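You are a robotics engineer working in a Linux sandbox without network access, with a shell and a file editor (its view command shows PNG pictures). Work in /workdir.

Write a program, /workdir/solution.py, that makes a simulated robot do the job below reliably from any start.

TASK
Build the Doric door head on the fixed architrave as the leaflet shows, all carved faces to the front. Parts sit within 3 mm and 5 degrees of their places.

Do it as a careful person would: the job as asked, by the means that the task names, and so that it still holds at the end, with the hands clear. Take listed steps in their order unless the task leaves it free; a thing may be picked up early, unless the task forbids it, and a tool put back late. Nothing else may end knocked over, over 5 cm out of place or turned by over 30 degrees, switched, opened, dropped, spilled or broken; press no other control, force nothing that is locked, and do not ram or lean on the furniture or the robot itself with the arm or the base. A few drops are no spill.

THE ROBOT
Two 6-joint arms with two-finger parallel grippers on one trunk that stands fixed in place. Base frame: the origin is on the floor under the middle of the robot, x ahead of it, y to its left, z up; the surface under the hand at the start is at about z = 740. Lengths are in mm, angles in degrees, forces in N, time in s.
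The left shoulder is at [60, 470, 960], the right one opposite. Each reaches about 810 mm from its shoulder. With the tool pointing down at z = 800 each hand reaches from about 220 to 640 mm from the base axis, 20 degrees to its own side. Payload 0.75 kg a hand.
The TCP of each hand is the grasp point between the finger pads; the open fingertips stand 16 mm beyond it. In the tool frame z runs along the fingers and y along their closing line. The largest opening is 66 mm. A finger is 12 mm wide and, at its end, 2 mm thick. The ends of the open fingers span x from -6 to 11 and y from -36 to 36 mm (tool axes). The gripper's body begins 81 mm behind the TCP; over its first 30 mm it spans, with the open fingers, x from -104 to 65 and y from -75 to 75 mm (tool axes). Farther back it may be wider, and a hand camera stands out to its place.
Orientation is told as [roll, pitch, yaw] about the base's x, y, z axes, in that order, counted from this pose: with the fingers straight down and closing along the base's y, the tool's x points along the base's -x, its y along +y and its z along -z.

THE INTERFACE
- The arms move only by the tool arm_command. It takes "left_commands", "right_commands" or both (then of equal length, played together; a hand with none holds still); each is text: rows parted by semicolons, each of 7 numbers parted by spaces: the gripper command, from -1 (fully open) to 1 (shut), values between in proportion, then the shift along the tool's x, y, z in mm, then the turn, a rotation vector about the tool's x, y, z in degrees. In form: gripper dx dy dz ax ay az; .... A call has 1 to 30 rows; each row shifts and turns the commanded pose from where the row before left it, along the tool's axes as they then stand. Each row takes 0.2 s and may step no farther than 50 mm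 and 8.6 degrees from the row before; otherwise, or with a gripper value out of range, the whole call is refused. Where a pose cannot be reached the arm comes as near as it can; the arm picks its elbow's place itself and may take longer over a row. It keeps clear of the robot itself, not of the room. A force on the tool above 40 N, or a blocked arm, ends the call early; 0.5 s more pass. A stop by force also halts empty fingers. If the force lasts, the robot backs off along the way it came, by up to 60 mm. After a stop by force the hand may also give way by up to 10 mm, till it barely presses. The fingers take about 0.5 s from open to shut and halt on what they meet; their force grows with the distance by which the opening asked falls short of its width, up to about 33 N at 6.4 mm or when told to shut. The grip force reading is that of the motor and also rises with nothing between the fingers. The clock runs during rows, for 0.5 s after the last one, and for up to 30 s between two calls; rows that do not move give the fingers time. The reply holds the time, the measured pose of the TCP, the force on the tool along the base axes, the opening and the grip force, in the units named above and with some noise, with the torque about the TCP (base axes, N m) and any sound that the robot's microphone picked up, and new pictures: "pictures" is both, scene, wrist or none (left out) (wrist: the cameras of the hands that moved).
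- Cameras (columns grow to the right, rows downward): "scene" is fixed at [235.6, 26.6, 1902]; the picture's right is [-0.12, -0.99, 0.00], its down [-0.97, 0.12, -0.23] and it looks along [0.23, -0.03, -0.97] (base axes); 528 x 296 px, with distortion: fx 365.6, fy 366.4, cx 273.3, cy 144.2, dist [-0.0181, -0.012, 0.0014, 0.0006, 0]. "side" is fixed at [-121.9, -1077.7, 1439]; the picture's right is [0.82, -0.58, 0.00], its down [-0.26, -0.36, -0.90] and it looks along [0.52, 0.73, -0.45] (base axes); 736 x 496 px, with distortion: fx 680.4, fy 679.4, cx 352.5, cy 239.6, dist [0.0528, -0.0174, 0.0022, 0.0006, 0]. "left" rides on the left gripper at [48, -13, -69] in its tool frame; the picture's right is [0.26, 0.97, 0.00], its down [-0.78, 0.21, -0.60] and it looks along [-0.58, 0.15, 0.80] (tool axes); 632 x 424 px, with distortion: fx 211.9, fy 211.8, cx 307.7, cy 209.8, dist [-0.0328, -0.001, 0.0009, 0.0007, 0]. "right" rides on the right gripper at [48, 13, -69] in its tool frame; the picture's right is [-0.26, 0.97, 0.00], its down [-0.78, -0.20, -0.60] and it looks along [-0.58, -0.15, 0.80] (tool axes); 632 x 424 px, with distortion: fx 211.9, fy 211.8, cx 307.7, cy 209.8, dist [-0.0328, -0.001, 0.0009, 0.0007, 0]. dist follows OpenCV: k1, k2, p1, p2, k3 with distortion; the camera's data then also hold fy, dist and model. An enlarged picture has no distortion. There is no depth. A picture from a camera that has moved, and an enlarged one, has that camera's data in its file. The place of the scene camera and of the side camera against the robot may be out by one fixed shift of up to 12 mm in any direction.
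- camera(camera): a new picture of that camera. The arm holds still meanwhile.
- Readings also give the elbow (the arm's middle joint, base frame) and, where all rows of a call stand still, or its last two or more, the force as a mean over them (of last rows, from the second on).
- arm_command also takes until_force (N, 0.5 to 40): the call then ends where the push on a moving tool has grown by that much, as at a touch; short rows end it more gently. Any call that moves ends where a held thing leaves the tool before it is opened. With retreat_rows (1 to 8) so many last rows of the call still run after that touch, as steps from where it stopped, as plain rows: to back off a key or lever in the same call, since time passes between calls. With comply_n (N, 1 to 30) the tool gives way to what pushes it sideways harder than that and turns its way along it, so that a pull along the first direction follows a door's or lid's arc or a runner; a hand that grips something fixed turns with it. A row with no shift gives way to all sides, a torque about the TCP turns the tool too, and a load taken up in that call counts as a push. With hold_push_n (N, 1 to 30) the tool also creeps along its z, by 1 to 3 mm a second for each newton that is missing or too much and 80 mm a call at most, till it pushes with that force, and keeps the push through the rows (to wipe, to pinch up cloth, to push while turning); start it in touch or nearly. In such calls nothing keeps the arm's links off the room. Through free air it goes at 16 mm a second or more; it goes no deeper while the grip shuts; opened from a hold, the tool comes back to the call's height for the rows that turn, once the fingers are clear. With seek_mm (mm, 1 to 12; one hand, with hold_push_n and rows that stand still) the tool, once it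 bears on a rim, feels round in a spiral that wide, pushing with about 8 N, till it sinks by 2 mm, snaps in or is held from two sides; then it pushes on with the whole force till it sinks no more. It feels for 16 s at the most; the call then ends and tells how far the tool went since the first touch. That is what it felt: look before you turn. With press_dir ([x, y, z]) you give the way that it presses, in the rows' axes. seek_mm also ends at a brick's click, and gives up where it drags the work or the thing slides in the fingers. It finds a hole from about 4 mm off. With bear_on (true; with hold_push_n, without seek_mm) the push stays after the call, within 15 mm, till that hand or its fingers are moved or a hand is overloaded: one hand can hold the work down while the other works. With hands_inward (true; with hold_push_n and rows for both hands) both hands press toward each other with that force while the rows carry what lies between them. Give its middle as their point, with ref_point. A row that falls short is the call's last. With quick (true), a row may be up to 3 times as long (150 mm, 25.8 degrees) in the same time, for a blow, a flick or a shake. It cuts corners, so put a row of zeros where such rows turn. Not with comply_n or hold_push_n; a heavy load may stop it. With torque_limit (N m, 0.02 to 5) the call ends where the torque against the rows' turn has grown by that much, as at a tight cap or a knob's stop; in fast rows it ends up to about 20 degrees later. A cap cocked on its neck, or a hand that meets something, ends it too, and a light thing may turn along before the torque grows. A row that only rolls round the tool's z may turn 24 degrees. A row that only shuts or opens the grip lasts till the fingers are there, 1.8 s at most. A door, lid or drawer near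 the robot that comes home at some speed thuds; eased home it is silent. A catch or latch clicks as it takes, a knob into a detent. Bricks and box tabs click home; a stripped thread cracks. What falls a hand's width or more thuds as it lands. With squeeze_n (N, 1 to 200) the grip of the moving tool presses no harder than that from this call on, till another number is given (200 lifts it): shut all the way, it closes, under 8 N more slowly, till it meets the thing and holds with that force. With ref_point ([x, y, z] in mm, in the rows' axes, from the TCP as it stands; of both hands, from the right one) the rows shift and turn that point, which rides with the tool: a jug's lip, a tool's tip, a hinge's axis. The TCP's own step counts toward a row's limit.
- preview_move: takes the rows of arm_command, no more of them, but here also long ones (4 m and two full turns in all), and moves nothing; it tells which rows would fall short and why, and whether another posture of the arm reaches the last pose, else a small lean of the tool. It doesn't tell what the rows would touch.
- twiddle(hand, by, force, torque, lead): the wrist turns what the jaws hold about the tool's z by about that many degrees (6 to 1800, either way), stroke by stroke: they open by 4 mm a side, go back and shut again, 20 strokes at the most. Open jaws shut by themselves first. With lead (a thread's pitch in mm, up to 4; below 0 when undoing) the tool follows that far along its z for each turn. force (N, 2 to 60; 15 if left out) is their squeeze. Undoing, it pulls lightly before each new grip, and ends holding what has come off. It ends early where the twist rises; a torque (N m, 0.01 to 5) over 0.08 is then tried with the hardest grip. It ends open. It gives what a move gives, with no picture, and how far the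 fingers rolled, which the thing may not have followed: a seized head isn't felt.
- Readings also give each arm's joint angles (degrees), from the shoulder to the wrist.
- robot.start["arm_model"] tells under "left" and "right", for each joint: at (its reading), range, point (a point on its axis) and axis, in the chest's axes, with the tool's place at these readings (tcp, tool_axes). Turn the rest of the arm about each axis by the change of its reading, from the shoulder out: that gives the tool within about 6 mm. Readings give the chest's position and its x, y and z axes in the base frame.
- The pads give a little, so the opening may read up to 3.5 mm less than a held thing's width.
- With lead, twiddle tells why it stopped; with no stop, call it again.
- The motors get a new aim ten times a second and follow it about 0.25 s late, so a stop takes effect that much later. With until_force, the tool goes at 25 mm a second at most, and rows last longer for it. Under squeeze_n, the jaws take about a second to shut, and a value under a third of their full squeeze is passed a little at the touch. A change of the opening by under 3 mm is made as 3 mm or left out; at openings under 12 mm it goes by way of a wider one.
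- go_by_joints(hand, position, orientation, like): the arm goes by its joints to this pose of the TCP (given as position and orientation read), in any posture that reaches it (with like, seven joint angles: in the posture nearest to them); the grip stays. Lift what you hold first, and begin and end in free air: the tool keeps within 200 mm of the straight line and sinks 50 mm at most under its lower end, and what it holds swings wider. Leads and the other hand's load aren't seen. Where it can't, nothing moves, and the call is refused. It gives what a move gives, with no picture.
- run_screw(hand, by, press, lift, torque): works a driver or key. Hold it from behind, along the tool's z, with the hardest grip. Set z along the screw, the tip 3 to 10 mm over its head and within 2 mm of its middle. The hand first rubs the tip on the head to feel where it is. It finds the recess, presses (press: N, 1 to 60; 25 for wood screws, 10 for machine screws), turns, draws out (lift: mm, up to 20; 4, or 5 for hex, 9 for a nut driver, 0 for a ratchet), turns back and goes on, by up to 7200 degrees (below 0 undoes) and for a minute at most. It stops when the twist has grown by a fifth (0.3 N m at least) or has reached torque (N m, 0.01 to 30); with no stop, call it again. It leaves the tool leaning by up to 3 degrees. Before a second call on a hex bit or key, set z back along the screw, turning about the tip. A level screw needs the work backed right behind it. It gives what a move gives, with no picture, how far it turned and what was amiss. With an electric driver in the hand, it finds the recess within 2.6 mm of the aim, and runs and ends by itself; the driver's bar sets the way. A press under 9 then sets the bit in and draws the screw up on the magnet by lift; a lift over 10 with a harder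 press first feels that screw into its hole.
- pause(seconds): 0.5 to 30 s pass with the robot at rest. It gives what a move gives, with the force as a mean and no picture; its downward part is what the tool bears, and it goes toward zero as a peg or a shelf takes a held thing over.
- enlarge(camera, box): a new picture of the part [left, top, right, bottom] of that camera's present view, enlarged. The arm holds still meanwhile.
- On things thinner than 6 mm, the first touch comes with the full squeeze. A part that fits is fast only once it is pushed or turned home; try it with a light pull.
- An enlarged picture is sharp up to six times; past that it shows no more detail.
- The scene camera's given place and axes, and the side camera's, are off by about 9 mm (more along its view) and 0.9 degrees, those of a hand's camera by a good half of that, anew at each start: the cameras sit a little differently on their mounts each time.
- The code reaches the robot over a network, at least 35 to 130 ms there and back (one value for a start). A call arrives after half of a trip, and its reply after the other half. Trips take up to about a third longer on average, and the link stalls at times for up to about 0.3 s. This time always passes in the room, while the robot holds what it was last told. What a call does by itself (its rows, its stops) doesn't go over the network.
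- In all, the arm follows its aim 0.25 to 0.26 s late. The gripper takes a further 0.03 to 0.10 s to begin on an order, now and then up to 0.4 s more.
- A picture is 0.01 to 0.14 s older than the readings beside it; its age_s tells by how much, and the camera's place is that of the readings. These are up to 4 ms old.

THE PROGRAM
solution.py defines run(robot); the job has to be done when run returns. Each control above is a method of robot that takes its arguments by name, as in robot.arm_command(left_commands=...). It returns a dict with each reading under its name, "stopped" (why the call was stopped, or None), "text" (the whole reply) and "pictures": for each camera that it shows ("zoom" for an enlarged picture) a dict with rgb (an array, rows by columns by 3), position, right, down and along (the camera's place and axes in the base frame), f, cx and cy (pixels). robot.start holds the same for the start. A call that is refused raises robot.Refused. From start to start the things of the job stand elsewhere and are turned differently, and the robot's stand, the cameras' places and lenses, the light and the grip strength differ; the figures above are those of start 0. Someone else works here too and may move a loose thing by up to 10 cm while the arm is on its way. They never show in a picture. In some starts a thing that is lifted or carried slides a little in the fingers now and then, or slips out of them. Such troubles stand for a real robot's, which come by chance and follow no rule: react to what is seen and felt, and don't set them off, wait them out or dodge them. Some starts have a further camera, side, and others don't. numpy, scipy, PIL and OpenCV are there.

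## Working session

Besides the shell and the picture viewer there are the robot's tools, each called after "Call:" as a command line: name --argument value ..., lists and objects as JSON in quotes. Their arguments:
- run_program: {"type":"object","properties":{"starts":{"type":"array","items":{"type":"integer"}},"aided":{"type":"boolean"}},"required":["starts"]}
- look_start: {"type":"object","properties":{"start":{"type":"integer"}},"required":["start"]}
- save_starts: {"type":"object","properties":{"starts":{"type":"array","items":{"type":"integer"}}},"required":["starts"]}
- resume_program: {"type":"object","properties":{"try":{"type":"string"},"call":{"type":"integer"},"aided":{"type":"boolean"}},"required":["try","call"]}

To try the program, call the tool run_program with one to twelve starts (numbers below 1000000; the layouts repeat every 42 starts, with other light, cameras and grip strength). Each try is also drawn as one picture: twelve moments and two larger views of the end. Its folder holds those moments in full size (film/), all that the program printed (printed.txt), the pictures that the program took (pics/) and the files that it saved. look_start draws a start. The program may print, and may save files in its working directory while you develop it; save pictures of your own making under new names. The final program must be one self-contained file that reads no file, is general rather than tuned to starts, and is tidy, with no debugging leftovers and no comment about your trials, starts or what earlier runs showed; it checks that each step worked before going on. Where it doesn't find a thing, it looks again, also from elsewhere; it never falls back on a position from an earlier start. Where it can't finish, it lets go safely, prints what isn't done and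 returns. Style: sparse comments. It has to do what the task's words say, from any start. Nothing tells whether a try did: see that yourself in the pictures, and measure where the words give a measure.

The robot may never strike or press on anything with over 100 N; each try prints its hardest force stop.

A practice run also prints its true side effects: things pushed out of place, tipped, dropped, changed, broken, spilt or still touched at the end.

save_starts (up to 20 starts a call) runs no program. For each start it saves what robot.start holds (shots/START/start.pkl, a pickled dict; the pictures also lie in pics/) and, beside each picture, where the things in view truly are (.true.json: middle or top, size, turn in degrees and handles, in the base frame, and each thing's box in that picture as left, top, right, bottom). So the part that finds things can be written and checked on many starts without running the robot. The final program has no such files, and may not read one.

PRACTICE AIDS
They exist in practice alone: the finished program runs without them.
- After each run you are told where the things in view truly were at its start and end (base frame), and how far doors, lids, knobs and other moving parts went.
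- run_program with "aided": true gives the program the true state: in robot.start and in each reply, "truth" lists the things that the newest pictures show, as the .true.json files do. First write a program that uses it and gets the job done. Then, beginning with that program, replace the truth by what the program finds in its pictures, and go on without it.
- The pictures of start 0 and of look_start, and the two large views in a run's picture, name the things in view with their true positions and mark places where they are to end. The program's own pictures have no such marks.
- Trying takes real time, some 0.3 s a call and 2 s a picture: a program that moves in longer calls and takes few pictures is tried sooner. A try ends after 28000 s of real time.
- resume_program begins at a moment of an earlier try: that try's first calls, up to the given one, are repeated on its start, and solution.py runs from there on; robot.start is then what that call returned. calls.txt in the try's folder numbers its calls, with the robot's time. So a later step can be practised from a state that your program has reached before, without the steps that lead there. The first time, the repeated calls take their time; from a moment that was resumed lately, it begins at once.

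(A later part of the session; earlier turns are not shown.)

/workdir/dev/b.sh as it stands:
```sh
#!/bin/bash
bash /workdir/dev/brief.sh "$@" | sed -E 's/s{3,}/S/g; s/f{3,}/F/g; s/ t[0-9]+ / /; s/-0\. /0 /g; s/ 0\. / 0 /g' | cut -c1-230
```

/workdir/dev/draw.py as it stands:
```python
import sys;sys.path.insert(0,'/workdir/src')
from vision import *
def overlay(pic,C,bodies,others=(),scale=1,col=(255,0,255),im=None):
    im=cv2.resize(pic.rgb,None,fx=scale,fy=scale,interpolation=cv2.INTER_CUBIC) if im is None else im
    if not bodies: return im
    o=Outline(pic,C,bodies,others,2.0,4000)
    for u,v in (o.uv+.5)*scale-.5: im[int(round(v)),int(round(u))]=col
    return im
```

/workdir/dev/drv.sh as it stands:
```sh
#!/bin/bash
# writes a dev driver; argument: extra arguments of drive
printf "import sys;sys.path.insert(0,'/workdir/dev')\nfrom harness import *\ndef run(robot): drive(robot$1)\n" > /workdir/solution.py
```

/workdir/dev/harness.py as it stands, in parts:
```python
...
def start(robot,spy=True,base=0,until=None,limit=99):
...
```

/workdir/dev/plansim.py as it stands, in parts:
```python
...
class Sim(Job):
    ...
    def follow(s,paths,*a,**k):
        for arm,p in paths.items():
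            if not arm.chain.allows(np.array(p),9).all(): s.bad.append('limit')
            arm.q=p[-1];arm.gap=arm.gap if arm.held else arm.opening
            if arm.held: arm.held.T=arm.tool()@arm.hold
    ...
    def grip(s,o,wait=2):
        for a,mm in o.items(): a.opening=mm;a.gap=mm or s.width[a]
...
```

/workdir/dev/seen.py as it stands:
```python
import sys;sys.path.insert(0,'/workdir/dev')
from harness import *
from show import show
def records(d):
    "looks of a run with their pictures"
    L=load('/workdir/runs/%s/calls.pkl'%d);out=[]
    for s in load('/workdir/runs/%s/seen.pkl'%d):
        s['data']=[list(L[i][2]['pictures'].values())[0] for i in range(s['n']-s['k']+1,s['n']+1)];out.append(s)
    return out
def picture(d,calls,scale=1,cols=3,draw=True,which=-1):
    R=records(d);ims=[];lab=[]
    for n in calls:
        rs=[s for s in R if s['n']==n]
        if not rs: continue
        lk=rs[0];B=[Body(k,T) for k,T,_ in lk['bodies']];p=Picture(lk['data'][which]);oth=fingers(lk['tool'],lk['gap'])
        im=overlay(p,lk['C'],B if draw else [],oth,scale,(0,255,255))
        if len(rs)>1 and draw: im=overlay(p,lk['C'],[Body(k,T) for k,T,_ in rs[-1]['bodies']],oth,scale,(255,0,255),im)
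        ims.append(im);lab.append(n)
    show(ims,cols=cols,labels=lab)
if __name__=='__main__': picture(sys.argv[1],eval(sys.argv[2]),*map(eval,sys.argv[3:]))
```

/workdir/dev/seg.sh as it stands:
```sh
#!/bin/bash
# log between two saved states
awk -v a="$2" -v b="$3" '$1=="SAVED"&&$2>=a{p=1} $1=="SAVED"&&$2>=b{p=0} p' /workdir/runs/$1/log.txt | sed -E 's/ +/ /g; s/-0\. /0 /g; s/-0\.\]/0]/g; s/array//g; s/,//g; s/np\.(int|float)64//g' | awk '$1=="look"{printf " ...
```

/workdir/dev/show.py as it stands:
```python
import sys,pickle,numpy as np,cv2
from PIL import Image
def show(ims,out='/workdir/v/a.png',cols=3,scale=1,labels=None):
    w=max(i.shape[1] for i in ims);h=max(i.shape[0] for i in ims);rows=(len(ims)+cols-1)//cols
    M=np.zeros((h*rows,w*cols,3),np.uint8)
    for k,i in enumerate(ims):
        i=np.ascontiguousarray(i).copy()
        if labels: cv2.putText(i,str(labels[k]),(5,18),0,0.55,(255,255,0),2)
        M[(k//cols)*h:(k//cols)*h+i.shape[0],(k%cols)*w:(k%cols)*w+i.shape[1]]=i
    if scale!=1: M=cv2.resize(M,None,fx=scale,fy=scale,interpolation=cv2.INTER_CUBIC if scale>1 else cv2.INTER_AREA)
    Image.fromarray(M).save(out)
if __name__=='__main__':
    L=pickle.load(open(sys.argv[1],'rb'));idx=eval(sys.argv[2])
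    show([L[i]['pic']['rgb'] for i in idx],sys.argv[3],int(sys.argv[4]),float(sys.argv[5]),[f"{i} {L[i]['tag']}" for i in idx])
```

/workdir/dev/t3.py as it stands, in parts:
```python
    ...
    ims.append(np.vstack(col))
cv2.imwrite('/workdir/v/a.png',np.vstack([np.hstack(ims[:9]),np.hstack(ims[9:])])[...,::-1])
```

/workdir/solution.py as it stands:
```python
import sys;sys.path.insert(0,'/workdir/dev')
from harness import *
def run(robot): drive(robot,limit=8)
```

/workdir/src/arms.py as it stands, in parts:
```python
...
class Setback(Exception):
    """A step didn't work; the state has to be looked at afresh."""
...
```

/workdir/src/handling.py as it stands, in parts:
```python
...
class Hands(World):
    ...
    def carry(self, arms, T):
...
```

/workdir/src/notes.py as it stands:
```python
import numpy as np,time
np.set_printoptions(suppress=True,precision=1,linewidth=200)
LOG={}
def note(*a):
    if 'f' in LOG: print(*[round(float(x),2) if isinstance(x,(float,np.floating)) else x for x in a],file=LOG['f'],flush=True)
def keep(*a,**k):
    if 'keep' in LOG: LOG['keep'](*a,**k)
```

```bash
cd /workdir; cat >> dev/harness.py <<'E'
def dropper(p,seed=0,kinds=None,lo=0.1):
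    "practice only: lets carried parts fall, to exercise the recovery"
    def before(J):
        import random
        R=random.Random(seed+int(abs(J.robot.start['left_position'][0])*10));cls=type(J);carry=cls.carry;follow=cls.follow;S={}
        def my_carry(self,arms,T):
            S['on']=arms if R.random()<p and (not kinds or arms[0].held.kind in kinds) else None
            try: return carry(self,arms,T)
            finally: S['on']=None
        def my_follow(self,paths,rest=1,learn=1.0):
            arms=S.get('on')
            if not arms or rest!=2 or arms[0] not in paths: return follow(self,paths,rest,learn)
            S['on']=None;n=len(paths[arms[0]]);k=max(1,int(R.uniform(lo,1.05)*n));arm=R.choice(arms)
            follow(self,{a:P[:k] for a,P in paths.items()},0)
            body=arm.held;note('DROPPED',body.kind,body.middle,k,n)
            held={a:a.held for a in self.both}
            for a in self.both: a.held=None
            self.grip({arm:66},3);self.grip({arm:0},1)
            for a in self.both: a.held=held[a]
            raise Setback('test drop')
        cls.carry=my_carry;cls.follow=my_follow
    return before
E
cat dev/brief.sh; bash dev/drv.sh ",limit=40,before=dropper(0.3,1)"; cat solution.py
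```

```text
#!/bin/bash
# one line per move
python - "$@" <<'P'
import sys,re
for d in sys.argv[1:]:
    print('==',d);cur=''
    for l in open('/workdir/runs/%s/log.txt'%d):
        w=l.split()
        if not w: continue
        if w[0]=='SAVED': print(cur) if cur else 0;cur='%s t%d'%(w[1],float(w[3]))
        elif w[0]=='PICK': m=re.findall(r"\('(.)', np.int64\((\d+)\), np.float64\(([\d.]+)\)",l);cur+=' '+w[1]+' '+','.join('%s%s/%d'%(a,b,float(c)) for a,b,c in m)
        elif w[0]=='PUT': cur+=' PUT'
        elif w[0]=='INSERT': cur+=' INS%s/%d '%(w[2],float(w[3]))
        elif w[0] in('settle','feel','rub','down'): cur+=w[0][0] if 'INS' in cur else ''
        elif w[0]=='MISS': cur+=' [%s%s %s %s|%s]'%(w[1][0],w[2],w[3],l.split(']')[1].split()[0],re.sub(r'\s+',' ',l[l.rindex('[')+1:l.rindex(']')].strip()))
        elif w[0] in('SETBACK','MOVED','DONE','Traceback','NOTE') or 'Error' in w[0]: cur+='\n     !! '+l.strip()[:170]
        elif w[0]=='found' and cur: cur+='\n     '+l.strip()
    print(cur)
P
import sys;sys.path.insert(0,'/workdir/dev')
from harness import *
def run(robot): drive(robot,limit=40,before=dropper(0.3,1))
```

Call:
run_program --starts '[1,5,7,12]'

```text
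start 1: the program ran to its end; ended at 1872 s after 1314 calls; force stops 0; side effects: none; picture: runs/026_start1/film.png
truly, at the start (base frame, mm): grooved triglyph middle [406.0, -343.0, 779.0], turned -90.0 degrees; grooved triglyph middle [424.0, -435.0, 779.0], turned -100.0 degrees; grooved triglyph middle [499.0, -303.0, 779.0], turned -105.0 degrees; grooved triglyph middle [558.0, -408.0, 779.0], turned -108.0 degrees; rosette panel middle [677.0, -221.0, 773.0], turned -110.0 degrees; rosette panel middle [640.0, -450.0, 773.0], turned -103.0 degrees; rosette panel middle [687.0, -329.0, 773.0], turned -70.0 degrees; slotted dentil band middle [703.0, 250.0, 762.0], turned 1.0 degrees; dovetailed dentil middle [385.0, 85.0, 751.0], turned -56.0 degrees; dovetailed dentil middle [379.0, 13.0, 751.0], turned -97.0 degrees; dovetailed dentil middle [452.0, 131.0, 751.0], turned -78.0 degrees; dovetailed dentil middle [505.0, 100.0, 751.0], turned -76.0 degrees; dovetailed dentil middle [475.0, 17.0, 751.0], turned -96.0 degrees; dovetailed dentil middle [393.0, -91.0, 751.0], turned -50.0 degrees; dovetailed dentil middle [475.0, -165.0, 751.0], turned -116.0 degrees; dovetailed dentil middle [579.0, -271.0, 751.0], turned -56.0 degrees
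truly, at the end (base frame, mm): grooved triglyph middle [570.0, -77.0, 837.0], turned -90.0 degrees; grooved triglyph middle [570.0, 151.0, 837.0], turned -90.0 degrees; grooved triglyph middle [570.0, 37.0, 837.0], turned -90.0 degrees; grooved triglyph middle [570.0, -191.0, 837.0], turned -90.0 degrees; rosette panel middle [571.0, -21.0, 831.0], turned -90.0 degrees; rosette panel middle [571.0, 94.0, 831.0], turned -90.0 degrees; rosette panel middle [571.0, -135.0, 831.0], turned -90.0 degrees; slotted dentil band middle [569.0, -19.0, 886.0], turned -90.0 degrees; dovetailed dentil middle [544.0, -44.0, 888.0], turned -90.0 degrees; dovetailed dentil middle [544.0, -194.0, 888.0], turned -90.0 degrees; dovetailed dentil middle [494.0, 163.0, 754.0], turned -44.0 degrees; dovetailed dentil middle [476.0, 136.0, 751.0], turned 73.0 degrees; dovetailed dentil middle [543.0, 106.0, 888.0], turned -90.0 degrees; dovetailed dentil middle [544.0, -144.0, 888.0], turned -90.0 degrees; dovetailed dentil middle [171.0, -105.0, 751.0], turned -88.0 degrees; dovetailed dentil middle [544.0, 6.0, 888.0], turned 90.0 degrees
Setback: the triglyph is not where it was
Setback: test drop
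Setback: test drop
Setback: test drop
Setback: test drop
Setback: test drop
Setback: test drop
Setback: test drop
Setback: a dentil is missing
Setback: test drop
Setback: test drop
Setback: no grasp is found for a dentil
Setback: no grasp is found for a dentil
Setback: no grasp is found for a dentil
Setback: no grasp is found for a dentil
Setback: no grasp is found for a dentil
Setback: no grasp is found for a dentil
Setback: no grasp is found for a dentil
Setback: no grasp is found for a dentil
Setback: no grasp is found for a dentil
Setback: no grasp is found for a dentil
Setback: no grasp is found for a dentil
Setback: no grasp is found for a dentil
Setback: no grasp is found for a dentil
Setback: no grasp is found for a dentil
Setback: no grasp is found for a dentil
Setback: no grasp is found for a dentil
Setback: no grasp is found for a dentil
Setback: no grasp is found for a dentil
Setback: no grasp is found for a dentil
Setback: no grasp is found for a dentil
Setback: no grasp is found for a dentil
Setback: no grasp is found for a dentil
Setback: no grasp is found for a dentil
Setback: no grasp is found for a dentil
Not seated: 3 x dentil, 1 x corona, 1 x crown

start 5: the program ran to its end; ended at 1400 s after 933 calls; force stops 0; side effects: none; picture: runs/026_start5/film.png
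truly, at the start (base frame, mm): grooved triglyph middle [395.0, -310.0, 779.0], turned -62.0 degrees; grooved triglyph middle [388.0, -447.0, 779.0], turned -122.0 degrees; grooved triglyph middle [565.0, -285.0, 779.0], turned -86.0 degrees; grooved triglyph middle [497.0, -465.0, 779.0], turned -87.0 degrees; rosette panel middle [697.0, -255.0, 773.0], turned -73.0 degrees; rosette panel middle [611.0, -461.0, 773.0], turned -105.0 degrees; rosette panel middle [630.0, -317.0, 773.0], turned -97.0 degrees; slotted dentil band middle [630.0, 257.0, 762.0], turned 3.0 degrees; dovetailed dentil middle [364.0, 154.0, 751.0], turned -101.0 degrees; dovetailed dentil middle [427.0, 140.0, 751.0], turned -80.0 degrees; dovetailed dentil middle [385.0, -36.0, 751.0], turned -74.0 degrees; dovetailed dentil middle [512.0, 108.0, 751.0], turned -109.0 degrees; dovetailed dentil middle [466.0, 12.0, 751.0], turned -117.0 degrees; dovetailed dentil middle [449.0, -77.0, 751.0], turned -71.0 degrees; dovetailed dentil middle [507.0, -241.0, 751.0], turned -96.0 degrees; dovetailed dentil middle [380.0, -101.0, 751.0], turned -104.0 degrees
truly, at the end (base frame, mm): grooved triglyph middle [570.0, 151.0, 837.0], turned -90.0 degrees; grooved triglyph middle [570.0, -77.0, 837.0], turned -90.0 degrees; grooved triglyph middle [570.0, -191.0, 837.0], turned -90.0 degrees; grooved triglyph middle [570.0, 37.0, 837.0], turned -90.0 degrees; rosette panel middle [570.0, 94.0, 831.0], turned -90.0 degrees; rosette panel middle [570.0, -21.0, 831.0], turned -90.0 degrees; rosette panel middle [570.0, -134.0, 831.0], turned -90.0 degrees; slotted dentil band middle [569.0, -20.0, 886.0], turned -90.0 degrees; dovetailed dentil middle [543.0, 155.0, 888.0], turned -90.0 degrees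; dovetailed dentil middle [543.0, 5.0, 888.0], turned -90.0 degrees; dovetailed dentil middle [544.0, -145.0, 888.0], turned -90.0 degrees; dovetailed dentil middle [543.0, 55.0, 888.0], turned -90.0 degrees; dovetailed dentil middle [543.0, 105.0, 888.0], turned -90.0 degrees; dovetailed dentil middle [544.0, -195.0, 888.0], turned -90.0 degrees; dovetailed dentil middle [544.0, -45.0, 888.0], turned -90.0 degrees; dovetailed dentil middle [544.0, -95.0, 888.0], turned -90.0 degrees
Setback: test drop
Setback: the triglyph is not where it was
Setback: test drop
Setback: test drop
The door head is built.

start 7: the program ran to its end; ended at 1181 s after 896 calls; force stops 0; side effects: none; picture: runs/026_start7/film.png
truly, at the start (base frame, mm): grooved triglyph middle [366.0, -300.0, 779.0], turned -114.0 degrees; grooved triglyph middle [407.0, -430.0, 779.0], turned -125.0 degrees; grooved triglyph middle [520.0, -333.0, 779.0], turned -76.0 degrees; grooved triglyph middle [572.0, -466.0, 779.0], turned -99.0 degrees; rosette panel middle [613.0, -293.0, 773.0], turned -83.0 degrees; rosette panel middle [643.0, -474.0, 773.0], turned -63.0 degrees; rosette panel middle [694.0, -272.0, 773.0], turned -85.0 degrees; slotted dentil band middle [697.0, 251.0, 762.0], turned -4.0 degrees; dovetailed dentil middle [332.0, 66.0, 751.0], turned -105.0 degrees; dovetailed dentil middle [477.0, 182.0, 751.0], turned -89.0 degrees; dovetailed dentil middle [464.0, 114.0, 751.0], turned -66.0 degrees; dovetailed dentil middle [406.0, 9.0, 751.0], turned -90.0 degrees; dovetailed dentil middle [478.0, -58.0, 751.0], turned -65.0 degrees; dovetailed dentil middle [510.0, 12.0, 751.0], turned -63.0 degrees; dovetailed dentil middle [454.0, -136.0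, 751.0], turned -97.0 degrees; dovetailed dentil middle [357.0, -165.0, 751.0], turned -120.0 degrees
truly, at the end (base frame, mm): grooved triglyph middle [570.0, 151.0, 837.0], turned -90.0 degrees; grooved triglyph middle [570.0, -77.0, 837.0], turned -90.0 degrees; grooved triglyph middle [570.0, 37.0, 837.0], turned -89.0 degrees; grooved triglyph middle [570.0, -191.0, 837.0], turned -90.0 degrees; rosette panel middle [493.0, -259.0, 765.0], turned -29.0 degrees; rosette panel middle [570.0, -134.0, 831.0], turned -90.0 degrees; rosette panel middle [570.0, 95.0, 831.0], turned -90.0 degrees; slotted dentil band middle [697.0, 251.0, 762.0], turned -4.0 degrees; dovetailed dentil middle [332.0, 66.0, 751.0], turned -105.0 degrees; dovetailed dentil middle [477.0, 182.0, 751.0], turned -89.0 degrees; dovetailed dentil middle [464.0, 114.0, 751.0], turned -66.0 degrees; dovetailed dentil middle [406.0, 9.0, 751.0], turned -90.0 degrees; dovetailed dentil middle [479.0, -57.0, 751.0], turned -69.0 degrees; dovetailed dentil middle [513.0, 3.0, 751.0], turned -60.0 degrees; dovetailed dentil middle [374.0, -79.0, 751.0], turned -180.0 degrees; dovetailed dentil middle [357.0, -165.0, 751.0], turned -120.0 degrees
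Setback: test drop
Setback: test drop
Setback: test drop
Setback: test drop
Setback: the panel is not where it was
Setback: test drop
Setback: no grasp is found for a panel
Setback: no grasp is found for a panel
Setback: no grasp is found for a panel
Setback: no grasp is found for a panel
Setback: no grasp is found for a panel
Setback: no grasp is found for a panel
Setback: no grasp is found for a panel
Setback: no grasp is found for a panel
Setback: no grasp is found for a panel
Setback: no grasp is found for a panel
Setback: no grasp is found for a panel
Setback: no grasp is found for a panel
Setback: no grasp is found for a panel
Setback: no grasp is found for a panel
Setback: no grasp is found for a panel
Setback: no grasp is found for a panel
Setback: no grasp is found for a panel
Setback: no grasp is found for a panel
Setback: no grasp is found for a panel
Setback: no grasp is found for a panel
Setback: no grasp is found for a panel
Setback: no grasp is found for a panel
Setback: no grasp is found for a panel
Not seated: 1 x panel, 1 x band, 8 x dentil, 1 x corona, 1 x crown

start 12: the program ran to its end; ended at 1341 s after 892 calls; force stops 3, the hardest at 40 N; side effects: none; picture: runs/026_start12/film.png
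truly, at the start (base frame, mm): grooved triglyph middle [384.0, -230.0, 779.0], turned -109.0 degrees; grooved triglyph middle [381.0, -361.0, 779.0], turned -57.0 degrees; grooved triglyph middle [523.0, -328.0, 779.0], turned -74.0 degrees; grooved triglyph middle [575.0, -428.0, 779.0], turned -83.0 degrees; rosette panel middle [617.0, -304.0, 773.0], turned -70.0 degrees; rosette panel middle [653.0, -408.0, 773.0], turned -87.0 degrees; rosette panel middle [679.0, -290.0, 773.0], turned -90.0 degrees; slotted dentil band middle [612.0, 246.0, 762.0], turned -1.0 degrees; dovetailed dentil middle [361.0, 64.0, 751.0], turned -86.0 degrees; dovetailed dentil middle [511.0, 63.0, 751.0], turned -111.0 degrees; dovetailed dentil middle [443.0, 116.0, 751.0], turned -66.0 degrees; dovetailed dentil middle [448.0, 50.0, 751.0], turned -87.0 degrees; dovetailed dentil middle [413.0, -53.0, 751.0], turned -98.0 degrees; dovetailed dentil middle [490.0, -81.0, 751.0], turned -106.0 degrees; dovetailed dentil middle [343.0, -83.0, 751.0], turned -116.0 degrees; dovetailed dentil middle [487.0, -223.0, 751.0], turned -120.0 degrees
truly, at the end (base frame, mm): grooved triglyph middle [570.0, -77.0, 837.0], turned -90.0 degrees; grooved triglyph middle [570.0, 37.0, 837.0], turned -90.0 degrees; grooved triglyph middle [495.0, -171.0, 760.0], turned -9.0 degrees; grooved triglyph middle [570.0, 151.0, 837.0], turned -90.0 degrees; rosette panel middle [492.0, -37.0, 756.0], turned -99.0 degrees; rosette panel middle [294.0, -216.0, 756.0], turned -109.0 degrees; rosette panel middle [573.0, -142.0, 831.0], turned -86.0 degrees; slotted dentil band middle [612.0, 246.0, 762.0], turned -1.0 degrees; dovetailed dentil middle [361.0, 64.0, 751.0], turned -86.0 degrees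; dovetailed dentil middle [511.0, 63.0, 751.0], turned -111.0 degrees; dovetailed dentil middle [443.0, 116.0, 751.0], turned -66.0 degrees; dovetailed dentil middle [448.0, 50.0, 751.0], turned -87.0 degrees; dovetailed dentil middle [410.0, -54.0, 751.0], turned -99.0 degrees; dovetailed dentil middle [443.0, -24.0, 754.0], turned -115.0 degrees; dovetailed dentil middle [343.0, -83.0, 751.0], turned -116.0 degrees; dovetailed dentil middle [489.0, -240.0, 751.0], turned -98.0 degrees
Setback: test drop
Setback: test drop
Setback: test drop
Setback: test drop
Setback: the panel does not go in
Setback: a move was stopped: stopped in row 3 (right hand): the force on the tool passed its limit at 40 N (the readings are from after the stop); the commanded pose is now the measured one
Setback: test drop
Setback: the panel was missed
Setback: the panel was missed
Setback: the panel was missed
Setback: the panel was missed
Setback: the panel was missed
Setback: the panel was missed
Setback: the panel was missed
Setback: the panel was missed
Setback: the panel was missed
Setback: the panel was missed
Setback: the panel was missed
Setback: the panel was missed
Setback: the panel was missed
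Setback: the panel was missed
Setback: the panel was missed
Setback: a move was stopped: stopped in row 9 (right hand): the force on the tool passed its limit at 40 N (the readings are from after the stop); the commanded pose is now the measured one
Setback: a move was stopped: stopped in row 6 (right hand): the force on the tool passed its limit at 40 N (the readings are from after the stop); the commanded pose is now the measured one
Setback: test drop
Setback: test drop
Not seated: 2 x panel, 1 x band, 8 x dentil, 1 x corona, 1 x crown
```

```bash
cd /workdir; sed -i "s/'SETBACK','MOVED'/'DROPPED','MOVED','SETBACK'/" dev/brief.sh; for r in 026_start1 026_start7 026_start12; do bash dev/b.sh $r | grep -v "test drop\|no grasp\|^[0-9]* t[0-9]*$" | sed -E 's/\[([a-z][0-9]) ([0-9.]+) ([0-9.]+)\|[^]]*\]/[\1 \2]/g' | cut -c1-140; done
```

```text
== 026_start1
47 triglyph r295/40
     !! SETBACK 50 the triglyph is not where it was
     found triglyph 0.44 [ 600.8 -354.1  779. ] [ 0   0  68.9]
69 triglyph r7/52
     !! DROPPED triglyph [ 537.4 -239.4  870.3] 6 11
     found triglyph 0.45 [ 500.9 -307.3  766. ] [ 74.7  65.6 -74.8]
     found dentil 0.34 [ 634.8 -309.1  751.5] [-121.3  133.    0 ]
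104 triglyph r149/52 INS3/0 SFd [t3 0.46]
137 triglyph r447/40 INS2/0 SFd [t2 0.47]
171 triglyph r73/52 PUT
186 triglyph l354/40 INS0/0 SFd [t0 0.49]
219 triglyph r279/40 PUT
236 triglyph l11/52 INS1/0 SFd [t1 0.52]
264 panel r241/33
     !! DROPPED panel [ 527.3 -408.3  881.3] 5 22
     found panel 0.71 [ 456.4 -343.7  756.5] [80.3 48.2 48.2]
297 panel r433/28 INS1/20 SFd [p1 0.58]
327 panel r781/33 INS2/0 SFd [p2 0.52]
353 panel r960/61 PUT
     !! DROPPED panel [ 421.2 -218.6  885.8] 10 25
     found panel 0.65 [ 469.2 -222.   756.5] [66.6 73.2 73.2]
386 panel r943/61 PUT
406 panel l293/33 PUT
423 panel l134/33
     !! DROPPED panel [449.1 108.3 875.6] 10 19
     found panel 0.53 [459.2  52.8 756.5] [-90.    1.6  -1.6]
     found dentil 0.41 [313.1 369.4 751.5] [  0    0  -99.8]
     found dentil 0.34 [464.5 135.  751.5] [-106.8  144.9    0 ]
     found dentil 0.29 [466.8   2.7 751.5] [117.9 136.    0 ]
465 panel r1066/61 PUT
486 panel l1054/61 INS0/44 SFd [p0 0.51]
517 [p0 0.51] [p1 0.49] [p2 0.54]
525 band l160/42 PUT
543 band l12/42,r185/42 INS0/0 SFd [b0 0.62] [b0 0.6]
588 dentil r33/28 INS7/0 Sffd [d7 0.41]
615 dentil r33/28 INS6/0 SFd [d6 0.41]
647 dentil r35/28
     !! DROPPED dentil [389.1  73.  815.1] 3 15
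     found dentil 0.34 [387.9  73.2 751.5] [  0   0  -59.3]
679 dentil r45/28 INS4/0 SFd [d4 0.42]
706 dentil r43/28
     !! DROPPED dentil [ 435.7 -150.   810. ] 4 12
     found dentil 0.35 [ 436.6 -149.8  751.5] [   0    0  -108.5]
738 dentil r35/28
     !! DROPPED dentil [511.5 -95.7 926. ] 11 13
     !! SETBACK 797 a dentil is missing
813 dentil l27/28
     !! DROPPED dentil [518.1 199.8 938.3] 14 23
     found dentil 0.35 [482.3 162.6 754.1] [-27.5  86.9  27.5]
844 dentil l111/28 PUT
     !! DROPPED dentil [313.4 -94.4 840.5] 13 19
     found dentil 0.29 [491.8  16.7 751.5] [ 0   0  164.8]
878 dentil l208/27 PUT
894 dentil l47/28 INS1/0 SFd [d1 0.44]
923 dentil r130/28 PUT
940 dentil l111/28 PUT
960 dentil r51/28 INS3/0 Sffd [d3 0.43]
     !! DONE {'triglyph': 0, 'panel': 0, 'band': 0, 'dentil': 3, 'corona': 1, 'crown': 1}
== 026_start7
50 triglyph r295/40 INS3/0 Sffd [t3 0.47]
76 triglyph r7/52 INS2/0 Sffd [t2 0.46]
106 triglyph r1/52 PUT
121 triglyph l7/52 INS0/0 SFd [t0 0.51]
148 triglyph r289/40 PUT
164 triglyph l9/52 INS1/0 ssFd [t1 0.54]
190 panel r237/33
     !! DROPPED panel [ 517.7 -272.7  922.6] 5 27
     found panel 0.17 [ 513.1 -227.7  772.5] [0  0  89.9]
227 panel r773/33 INS2/10 SFd [p2 0.38] [p2 0.42]
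263 panel r565/33
     !! DROPPED panel [570.8 -17.  913.2] 21 21
     !! DROPPED panel [507.6  50.  917.1] 6 14
     found panel 0.65 [461.   51.3 756.5] [   2.3 -126.2 -126.2]
     found panel 0.62 [ 491.3 -252.8  756.5] [ 87.9 -22.6 -22.6]
     found dentil 0.3 [512.7   8.7 751.5] [  0    0  -60.9]
311 panel l958/61 PUT
329 panel l198/33
     !! DROPPED panel [476.2  27.  898.7] 13 30
     found panel 0.6 [358.4 201.  756.5] [  30.2 -109.9 -109.9]
363 panel l958/61 PUT
381 panel l68/33
     !! SETBACK 385 the panel is not where it was
     found panel 0.58 [376.8 -70.9 772.5] [  0    0  -179.4]
407 panel r241/33
     !! DROPPED panel [ 412.4 -122.   837.2] 9 29
     found panel 0.65 [415.5 -59.  756.5] [90.  -2.8 -2.8]
     found dentil 0.33 [ 509.2 -140.6  751.5] [ 0    0  165.2]
444 panel r960/61 PUT
462 panel l140/33 INS0/10 SFrd [p0 0.48] [p0 0.5]
502 dentil r204/27 PUT
     !! DONE {'triglyph': 0, 'panel': 1, 'band': 1, 'dentil': 8, 'corona': 1, 'crown': 1}
== 026_start12
44 triglyph r5/52
     !! DROPPED triglyph [ 526.5 -319.3  818.8] 1 12
     found triglyph 0.48 [ 527.2 -319.9  779. ] [  0   0 -74.]
72 triglyph r223/40 INS3/0 SFd [t3 0.51]
99 triglyph r9/52 INS2/0 SFd [t2 0.51]
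128 triglyph r289/40 PUT
     !! DROPPED triglyph [307.8 -24.8 833.7] 15 19
     found triglyph 0.41 [309.6 -25.1 779. ] [   0     0  -116.5]
157 triglyph l354/40 INS0/0 Sffd [t0 0.45]
185 triglyph r216/40 PUT
203 triglyph l11/52 INS1/0 ssFd [t1 0.53]
229 panel r534/33
     !! DROPPED panel [ 572.6 -126.9  974.1] 17 21
     found panel 0.24 [ 629.7 -121.5  756.5] [89.7  7.9  7.9]
259 panel r566/33
     !! DROPPED panel [ 590.9 -221.9  941.9] 9 24
     found panel 0.54 [ 551.3 -327.5  756.5] [65.3 75.1 75.1]
     found panel 0.23 [ 629.9 -121.3  756.5] [89.7  8.   8. ]
292 panel r779/33 INS2/0 SFr INS2/0 SFr INS2/0 SFr INS2/0 SFr INS2/10 SFr
     !! SETBACK 384 the panel does not go in PUT
     found panel 0.21 [ 603.6 -128.7  772.5] [ 128.2 -126.3    0 ]
409 panel r102/33 PUT
     !! SETBACK 418 in row 3 (right hand): the force on the tool passed its limit at 40 N (the readings are from after the stop); PUT
     found dentil 0.34 [ 490.5 -231.5  751.5] [  0   0  -98.4]
445 panel r169/33 INS2/10 Sffd [p2 0.41] [p2 0.5]
475 panel r241/33
     !! DROPPED panel [570.5 -11.5 949.8] 20 23
     found panel 0.19 [598.1  -9.7 772.5] [-126.4 -128.2   0 ]
506 panel r745/33
     !! SETBACK 512 the panel was missed
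525 panel r727/33
     !! SETBACK 533 the panel was missed
547 panel l619/33
     !! SETBACK 553 the panel was missed
566 panel r781/33
     !! SETBACK 573 the panel was missed
586 panel r727/33
     !! SETBACK 596 the panel was missed
610 panel r745/33
     !! SETBACK 617 the panel was missed
630 panel l619/33
     !! SETBACK 638 the panel was missed
651 panel r780/33
     !! SETBACK 659 the panel was missed
672 panel r727/33
     !! SETBACK 680 the panel was missed
694 panel r745/33
     !! SETBACK 701 the panel was missed
714 panel l619/33
     !! SETBACK 720 the panel was missed
733 panel r780/33
     !! SETBACK 742 the panel was missed
755 panel r720/33
     !! SETBACK 764 the panel was missed
778 panel r727/33
     !! SETBACK 787 the panel was missed
801 panel l619/33
     !! SETBACK 807 the panel was missed
820 panel r779/33
     !! SETBACK 827 in row 9 (right hand): the force on the tool passed its limit at 40 N (the readings are from after the stop);
     !! SETBACK 828 in row 6 (right hand): the force on the tool passed its limit at 40 N (the readings are from after the stop); PUT
     !! DROPPED panel [486.4 -94.  876.9] 11 18
     found panel 0.44 [490.3 -28.  756.5] [73.1 63.  63. ]
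     found dentil 0.28 [442.8 -15.6 753.8] [79.1 51.  51. ]
854 panel r954/61 PUT
     !! DROPPED panel [ 262.  -188.2  819.1] 18 25
     found panel 0.65 [ 294.1 -209.1  756.5] [77.  55.6 55.6]
     !! DONE {'triglyph': 0, 'panel': 2, 'band': 1, 'dentil': 8, 'corona': 1, 'crown': 1}
```

```bash
cd /workdir; cat src/overhead.py
```

```text
from arms import *


# ---------------------------------------------------------------- the view from above

FAR_X, LEFT_Y, DEPTH = 1040, 700, 900


def overhead(robot, fix):
    """Enlarged scene pictures, stitched into a view straight down with one pixel to the millimetre."""
    data = robot.camera(camera='scene')['pictures']['scene']
    wide = Picture(data)
    C = fix @ wide.given
    x, y, height = C[:3, 3] - TABLE_Z * UP
    axes = np.array([[0, -1, 0], [-1, 0, 0], [0, 0, -1.0]])
    K = np.array([[height, 0, LEFT_Y - y], [0, height, FAR_X - x], [0, 0, 1]])
    spots = np.array(list(product(range(200, 961, 20), range(-580, 581, 20), (TABLE_Z, TABLE_Z + 80))))
    uv = wide.project(apply(inv(C), spots))
    uv = uv[wide.inside(uv, 0)]
    tile, first = wide.size / 4, uv.min(0)
    views = [data]
    for cell in np.unique((uv - first) // (0.93 * tile), axis=0):
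        corner = np.clip(first + 0.93 * tile * cell - 2, 0, wide.size - tile).astype(int)
        views.append(robot.enlarge(camera='scene', box=[*corner.tolist(), *(corner + tile).astype(int).tolist()])['pictures']['zoom'])
    rgb = np.zeros((DEPTH, 2 * LEFT_Y, 3), np.uint8)
    for v in views:
        k = np.array([[v['f'], 0, v['cx']], [0, v.get('fy', v['f']), v['cy']], [0, 0, 1]])
        warp = K @ axes @ (fix @ camera_pose(v))[:3, :3] @ np.linalg.inv(k)
        layer = cv2.warpPerspective(v['rgb'], warp, rgb.shape[1::-1], flags=cv2.INTER_CUBIC, borderMode=cv2.BORDER_REPLICATE)
        covers = cv2.warpPerspective(v['rgb'][..., 0] | 1, warp, rgb.shape[1::-1], flags=cv2.INTER_NEAREST) > 0
        gain = np.median((rgb[covers][::50] + 1.0) / (layer[covers][::50] + 1.0), 0) if v is not data and covers.any() else 0.8
        rgb[covers] = np.clip(layer[covers] * gain, 1, 255)
    return Picture(dict(rgb=rgb, f=height, cx=K[0, 2], cy=K[1, 2], position=C[:3, 3], right=axes[0], down=axes[1], along=axes[2]))


TINTS = dict(leaflet=(0.06, 0.9), architrave=(0.08, 0.36), corona=(0.08, 0.3), band=(0.08, 0.3), crown=(0.3, 0.9),
             triglyph=(0.28, 0.9), panel=(0.07, 0.29), dentil=(0.24, 0.62))
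LYING = spread((15, 15, 0.2), (0.2, 0.2, 15))


def laid(shape, R, spot):
    """The pose of a part turned by R that rests with its middle over a spot."""
    p = spot - R @ shape.middle
    p[2] = spot[2] - (shape.corners @ R[2]).min()
    return pose(R, p)


class TopView:
    """Finds parts in the view from above by their tint and outline; it works at half size."""

    def __init__(self, pic, C):
        self.pic, self.C = pic, C
        self.red = cv2.resize(pic.red - np.median(pic.red[150:750, 200:1200]), None, fx=0.5, fy=0.5, interpolation=cv2.INTER_AREA)
        green = ((np.abs(self.red) < 0.055) & (pic.rgb[::2, ::2, 1] > 0)).astype('u1')
        _, labels, stats, _ = cv2.connectedComponentsWithStats(cv2.morphologyEx(green, cv2.MORPH_OPEN, np.ones((9, 9))))
        table = cv2.minAreaRect(hull2(np.argwhere(labels == 1 + stats[1:, 4].argmax())[:, ::-1]))
        self.spare = cv2.fillConvexPoly(np.zeros(green.shape, 'f4'), hull2(cv2.boxPoints(table)), 1)
        self.known = []

    def silhouette(self, body):
        uv = [(self.pic.project(apply(inv(self.C) @ body.T, piece)) - 0.5) / 2 for piece in body.shape.pieces]
        corner = np.floor(np.vstack(uv).min(0)).astype(int) - 3
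        mask = np.zeros((np.ceil(np.vstack(uv).max(0)).astype(int) + 4 - corner)[::-1], 'u1')
        for points in uv:
            cv2.fillConvexPoly(mask, hull2(8 * (points - corner)), 1, shift=3)
        return mask, corner

    def claim(self, body):
        mask, corner = self.silhouette(body)
        self.spare *= 1 - cv2.warpAffine(cv2.dilate(mask, np.ones((3, 3))), np.c_[np.eye(2), corner], self.spare.shape[::-1])
        self.known.append(body)

    def tint(self, kind):
        lo, hi = TINTS[kind]
        tint = np.clip(np.minimum(self.red - lo, hi - self.red) / 0.03, -1, 1)
        if kind == 'leaflet':
            tint = cv2.morphologyEx(cv2.morphologyEx(tint, cv2.MORPH_CLOSE, np.ones((5, 5))), cv2.MORPH_OPEN, np.ones((49, 49)))
        return tint * self.spare

    def slide(self, body, tint, reach):
        """The best place for a body within `reach` pixels, and how well its silhouette suits there."""
        mask, corner = self.silhouette(body)
        ring = cv2.dilate(mask, np.ones((5, 5))) - mask
        pattern, r = (mask / mask.sum() - 0.6 * (body.kind != 'leaflet') * ring / ring.sum()).astype('f4'), int(reach / 2)
        window = cv2.warpAffine(tint, np.c_[np.eye(2), r - corner], (mask.shape[1] + 2 * r, mask.shape[0] + 2 * r))
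        _, score, _, (u, v) = cv2.minMaxLoc(cv2.matchTemplate(window, pattern, cv2.TM_CCORR))
        middle = body.middle
        spot = self.spot(self.pic.project(apply(inv(self.C), middle[None]))[0] + 2 * vec(u - r, v - r), middle[2])
        return score / 1.6, body.moved(at(*(spot - middle)) @ body.T)

    def spot(self, uv, z):
        ray = self.C[:3, :3] @ self.pic.rays(uv)[0]
        return self.C[:3, 3] + ray * (z - self.C[2, 3]) / ray[2]

    def blobs(self, tint, area):
        """The patches of a tint that cover more than so many pixels, each with a pixel deep inside it."""
        _, labels, stats, _ = cv2.connectedComponentsWithStats(cv2.morphologyEx((tint > 0).astype('u1'), cv2.MORPH_OPEN, np.ones((4, 4))))
        for i in np.argsort(-stats[1:, 4]) + 1:
            if 4 * stats[i, 4] > area:
                depth = cv2.distanceTransform((labels == i).astype('u1'), cv2.DIST_L2, 3)
                core = np.argwhere(depth > 0.75 * depth.max())
                yield tuple(stats[i]), 2.0 * core[norm(core - core.mean(0)).argmin(), ::-1]

    def refine(self, body, tint):
        if body.kind == 'leaflet':
            return self.slide(body, tint, 6)
        fit = Fit([self.pic], self.C, None, [body], {body: (body.T, LYING)}, self.known, (4, 3, 2, 1.2, 0.8, 0.8), 200)
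        body = body.moved(fit.T[body])
        return max(self.slide(body, tint, 3)[0], 0) * fit.score, body

    def explain(self, kind, blob, tint, rests):
        """The pose of that kind of part that suits a blob best."""
        shape = SHAPES[kind]
        spot, size = np.r_[self.spot(blob, TABLE_Z + shape.middle[2])[:2], TABLE_Z], norm(shape.hi - shape.lo)
        yaws = np.arange(-105, -74, 1.5) if kind in ('leaflet', 'architrave') else np.arange(0, 360, 2.5 if size > 200 else 12)
        tried = [self.slide(Body(kind, laid(shape, rz(yaw) @ R, spot)), tint, min(0.5 * size, 120)) for R in rests for yaw in yaws]
        tried.sort(key=lambda t: -t[0])
        picked = []
        for score, body in tried:
            if score > max(0.2, tried[0][0] - 0.2) and all(apart(body.T, other.T)[1] > 28 for other in picked):
                picked.append(body)
        results = [self.refine(self.slide(body, tint, 10)[1], tint) for body in picked[:4 + 4 * len(rests)]]
        return max(((score * (1 if body.T[2, 2] > 0.9 else 0.9), body) for score, body in results), default=(0, None), key=lambda r: r[0])

    def find(self, kind, count, tumbled=False):
        """Up to `count` parts of a kind among what is not yet claimed."""
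        sizes = np.sort(SHAPES[kind].hi - SHAPES[kind].lo)
        rests = RESTS[:1 if not tumbled else 4 if sizes[2] > 200 else 6]
        found, results = [], {}
        while len(found) < count:
            tint = self.tint(kind)
            blobs = self.blobs(tint, 0.3 * sizes[0] * sizes[2 if sizes[2] > 200 else 1])
            results = {key: results.get(key) or self.explain(kind, blob, tint, rests) for key, blob in blobs}
            score, body = max(results.values(), default=(0, None), key=lambda r: r[0])
            if score < 0.17:
                break
            note('  found', kind, score, body.middle, rotvec(body.T[:3, :3]))  #D
            self.claim(body)
            found.append(body)
            results = {key: r for key, r in results.items() if r[1] is None or norm(r[1].middle - body.middle) > 2 * sizes[2]}
        return found


class CloseView(TopView):
    """The same for a hand's picture, in which a stray part may also be seen against the known ones."""

    def __init__(self, pic, C, known):
        self.pic, self.C = pic, C
        red = cv2.resize(pic.red, None, fx=0.5, fy=0.5, interpolation=cv2.INTER_AREA)
        uv = 2.0 * np.argwhere(np.ones(red.shape))[:, ::-1] + 0.5
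        self.stuff = cast(known, C[:3, 3], pic.rays(uv) @ C[:3, :3].T)[1].reshape(red.shape)
        self.red = red - np.median(np.append(red[self.stuff == TABLE], 0))

    def tint(self, kind):
        own, behind = REDNESS[SHAPES[kind].stuff[0]], REDNESS[self.stuff]
        self.spare = cv2.erode(((self.stuff < PAPER) & (np.abs(own - behind) > 0.15)).astype('f4'), np.ones((3, 3)))
        unlike = np.clip((np.abs(self.red - behind) - np.where(self.stuff == TABLE, 0, 0.14)) / 0.03, -1, 1)
        return np.minimum(super().tint(kind), unlike * self.spare).astype('f4')
```

```bash
cd /workdir; ls runs/026_start1/*.jpg runs/026_start7/*.jpg runs/026_start12/*.jpg | sed 's/.*start//' | tr '\n' ' '; cat > dev/crop.py <<'E'
import sys,cv2,numpy as np
# crops of survey pictures: run call x y ...
out=[];a=sys.argv[1:]
for i in range(0,len(a),4):
    im=cv2.imread('/workdir/runs/%s/survey%s.jpg'%(a[i],a[i+1]));x,y=int(a[i+2]),int(a[i+3])
    s=im.shape[1]/1400;u,v=int((700-y)*s),int((1040-x)*s);r=int(130*s)
    c=cv2.resize(cv2.copyMakeBorder(im,r,r,r,r,0)[v:v+2*r,u:u+2*r],(420,420),interpolation=cv2.INTER_CUBIC)
    cv2.putText(c,a[i][4:]+' '+a[i+1],(4,16),0,0.5,(0,255,255),1);out.append(c)
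while len(out)%3: out.append(0*out[0])
cv2.imwrite('/workdir/v/a.png',np.vstack([np.hstack(out[i:i+3]) for i in range(0,len(out),3)]))
E
```

```text
1/survey1005.jpg 1/survey1019.jpg 1/survey1033.jpg 1/survey1047.jpg 1/survey1061.jpg 1/survey1075.jpg 1/survey1089.jpg 1/survey1103.jpg 1/survey1117.jpg 1/survey1131.jpg 1/survey1145.jpg 1/survey1159.jpg 1/survey1173.jpg 1/survey1187.jpg 1/survey1201.jpg 1/survey1215.jpg 1/survey1229.jpg 1/survey1243.jpg 1/survey1257.jpg 1/survey1271.jpg 1/survey1285.jpg 1/survey1299.jpg 1/survey1313.jpg 1/survey17.jpg 1/survey294.jpg 1/survey383.jpg 1/survey453.jpg 1/survey66.jpg 1/survey676.jpg 1/survey735.jpg 1/survey768.jpg 1/survey813.jpg 1/survey841.jpg 1/survey875.jpg 1/survey98.jpg 12/survey14.jpg 12/survey154.jpg 12/survey256.jpg 12/survey286.jpg 12/survey406.jpg 12/survey442.jpg 12/survey503.jpg 12/survey525.jpg 12/survey547.jpg 12/survey566.jpg 12/survey586.jpg 12/survey610.jpg 12/survey630.jpg 12/survey651.jpg 12/survey672.jpg 12/survey69.jpg 12/survey694.jpg 12/survey714.jpg 12/survey733.jpg 12/survey755.jpg 12/survey778.jpg 12/survey801.jpg 12/survey820.jpg 12/survey848.jpg 12/survey886.jpg 7/survey20.jpg 7/survey224.jpg 7/survey300.jpg 7/survey360.jpg 7/survey404.jpg 7/survey438.jpg 7/survey538.jpg 7/survey555.jpg 7/survey572.jpg 7/survey589.jpg 7/survey606.jpg 7/survey623.jpg 7/survey640.jpg 7/survey657.jpg 7/survey674.jpg 7/survey691.jpg 7/survey708.jpg 7/survey725.jpg 7/survey742.jpg 7/survey759.jpg 7/survey776.jpg 7/survey793.jpg 7/survey810.jpg 7/survey827.jpg 7/survey844.jpg 7/survey861.jpg 7/survey878.jpg 7/survey895.jpg 
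```

```bash
cd /workdir; python dev/crop.py 026_start1 768 500 -80 026_start1 813 260 -100 026_start1 1005 480 100 026_start7 224 520 -230 026_start7 538 520 -230 026_start12 256 590 -120 026_start12 406 590 -120 026_start12 503 580 -30 026_start12 886 520 -120
```

```text
(no output)
```

View /workdir/v/a.png

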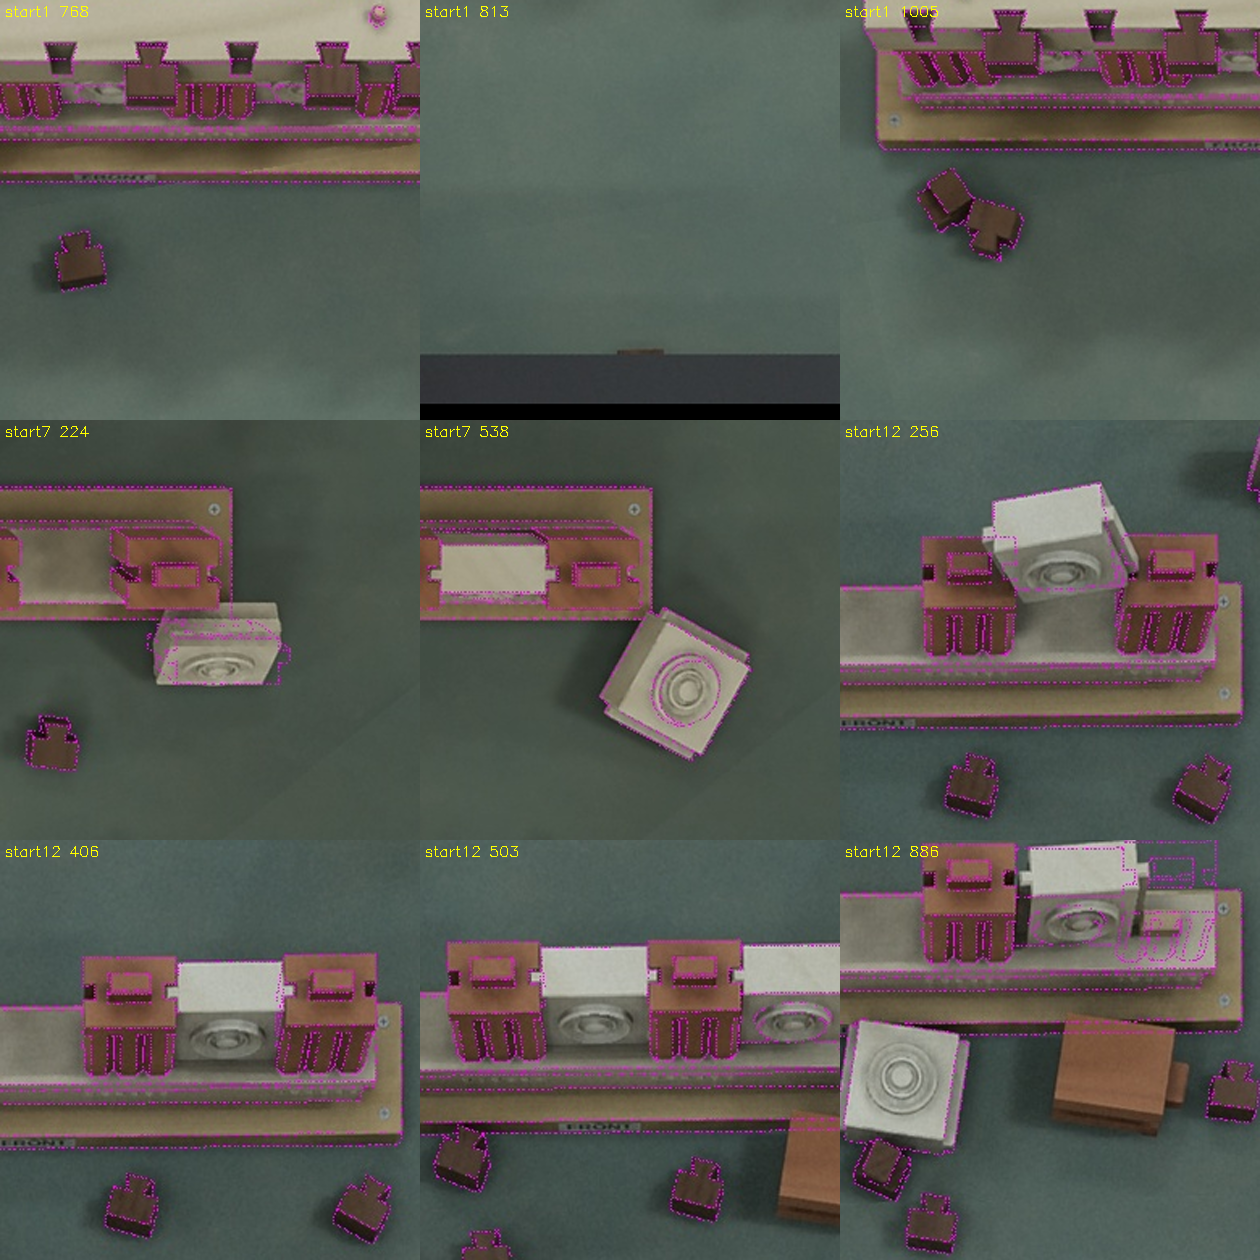

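```bash
cd /workdir; f(){ bash dev/seg.sh $1 $2 $3 | grep -v "settle\|still [cbd]" | cut -c1-150; }; f 026_start12 229 259 | tail -9; f 026_start12 259 293 | tail -7; f 026_start12 475 526 | tail -22; python dev/seen.py 026_start12 "[258,259,289,505,506,509]" 0.66 3
```

```text
 gaps [32.2]
L0.55/0.51 #237  refit panel 0.55 229 [ 0.4 5.9 0.8 0.6 0.1 -0.9]
DROPPED panel [ 572.6 -126.9 974.1] 17 21
SETBACK 241 test drop
 still panel 0.6 0.13 0.14
 still panel 0.54 0.09 0.1
 found panel 0.24 [ 629.7 -121.5 756.5] [89.7 7.9 7.9]
SAVED 256 t 406.7 real 340.75 cpu 46.91
L1.02/0.48 #259  refit panel 0.0 0 [0. 0. 0. 0. 0. 0.]
PUT panel [ 399.4 -175. 740. ] [ 0. 0. -90.]
L0.91/0.55 #387  refit panel 0.66 249 [-0.1 -0.2 -0.3 -0.1 0. -0.1]
L0.62/0.49 #393  refit panel 0.61 206 [0.1 0.1 0.4 0.1 0.1 0.2]
 still panel 0.58 0.14 0.06
 still panel 0.59 2.17 0.74
 still panel 0.0 5.24 3.06
 found panel 0.21 [ 603.6 -128.7 772.5] [ 128.2 -126.3 0. ]
 gaps [32.1]
L0.67/0.58 #485  refit panel 0.59 205 [ 0.2 0 0.5 -0.2 0.2 0 ]
DROPPED panel [570.5 -11.5 949.8] 20 23
SETBACK 488 test drop
 still panel 0.6 0.04 0.02
 found panel 0.19 [598.1 -9.7 772.5] [-126.4 -128.2 0 ]
SAVED 503 t 750.4 real 607.33 cpu 81.63
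L1.11/0.37 #506  refit panel 0.11 17 [-1.2 6.8 0 0 0. 0.3]
 refit panel 0.54 116 [-0.2 4.9 0 -0.1 0 0.2]
 locate panel [344. 142.] 0.32 0.54 [570.9 -10.8 830.5] [ 0. 0 10.]
SAVED 506 t 758.8 real 613.01 cpu 86.14
PICK panel [570.9 -10.8 830.5] [('r' (745) (33.0) ([ 0.  0.6 45. ]) ([ 0.5 0.3 -0.8]))]
L1.12/0.42 #509  refit panel 0.51 157 [-0.7 -0.7 1.1 0.6 0.1 0.2]
 gaps [42.5]
SETBACK 512 the panel was missed
 still panel 0.59 0.03 0.01
SAVED 525 t 788.4 real 637.31 cpu 93.01
PICK panel [570.2 -11.5 831.6] [('r' (727) (33.0) ([ 0.  0.6 45. ]) ([ 0.5 0.3 -0.8]))]
L1.24/0.41 #529  refit panel 0.53 163 [0 1.2 -0.7 0.5 0. -0.1]
 gaps [42.8]
SETBACK 533 the panel was missed
 still panel 0.59 0.03 0.01
```

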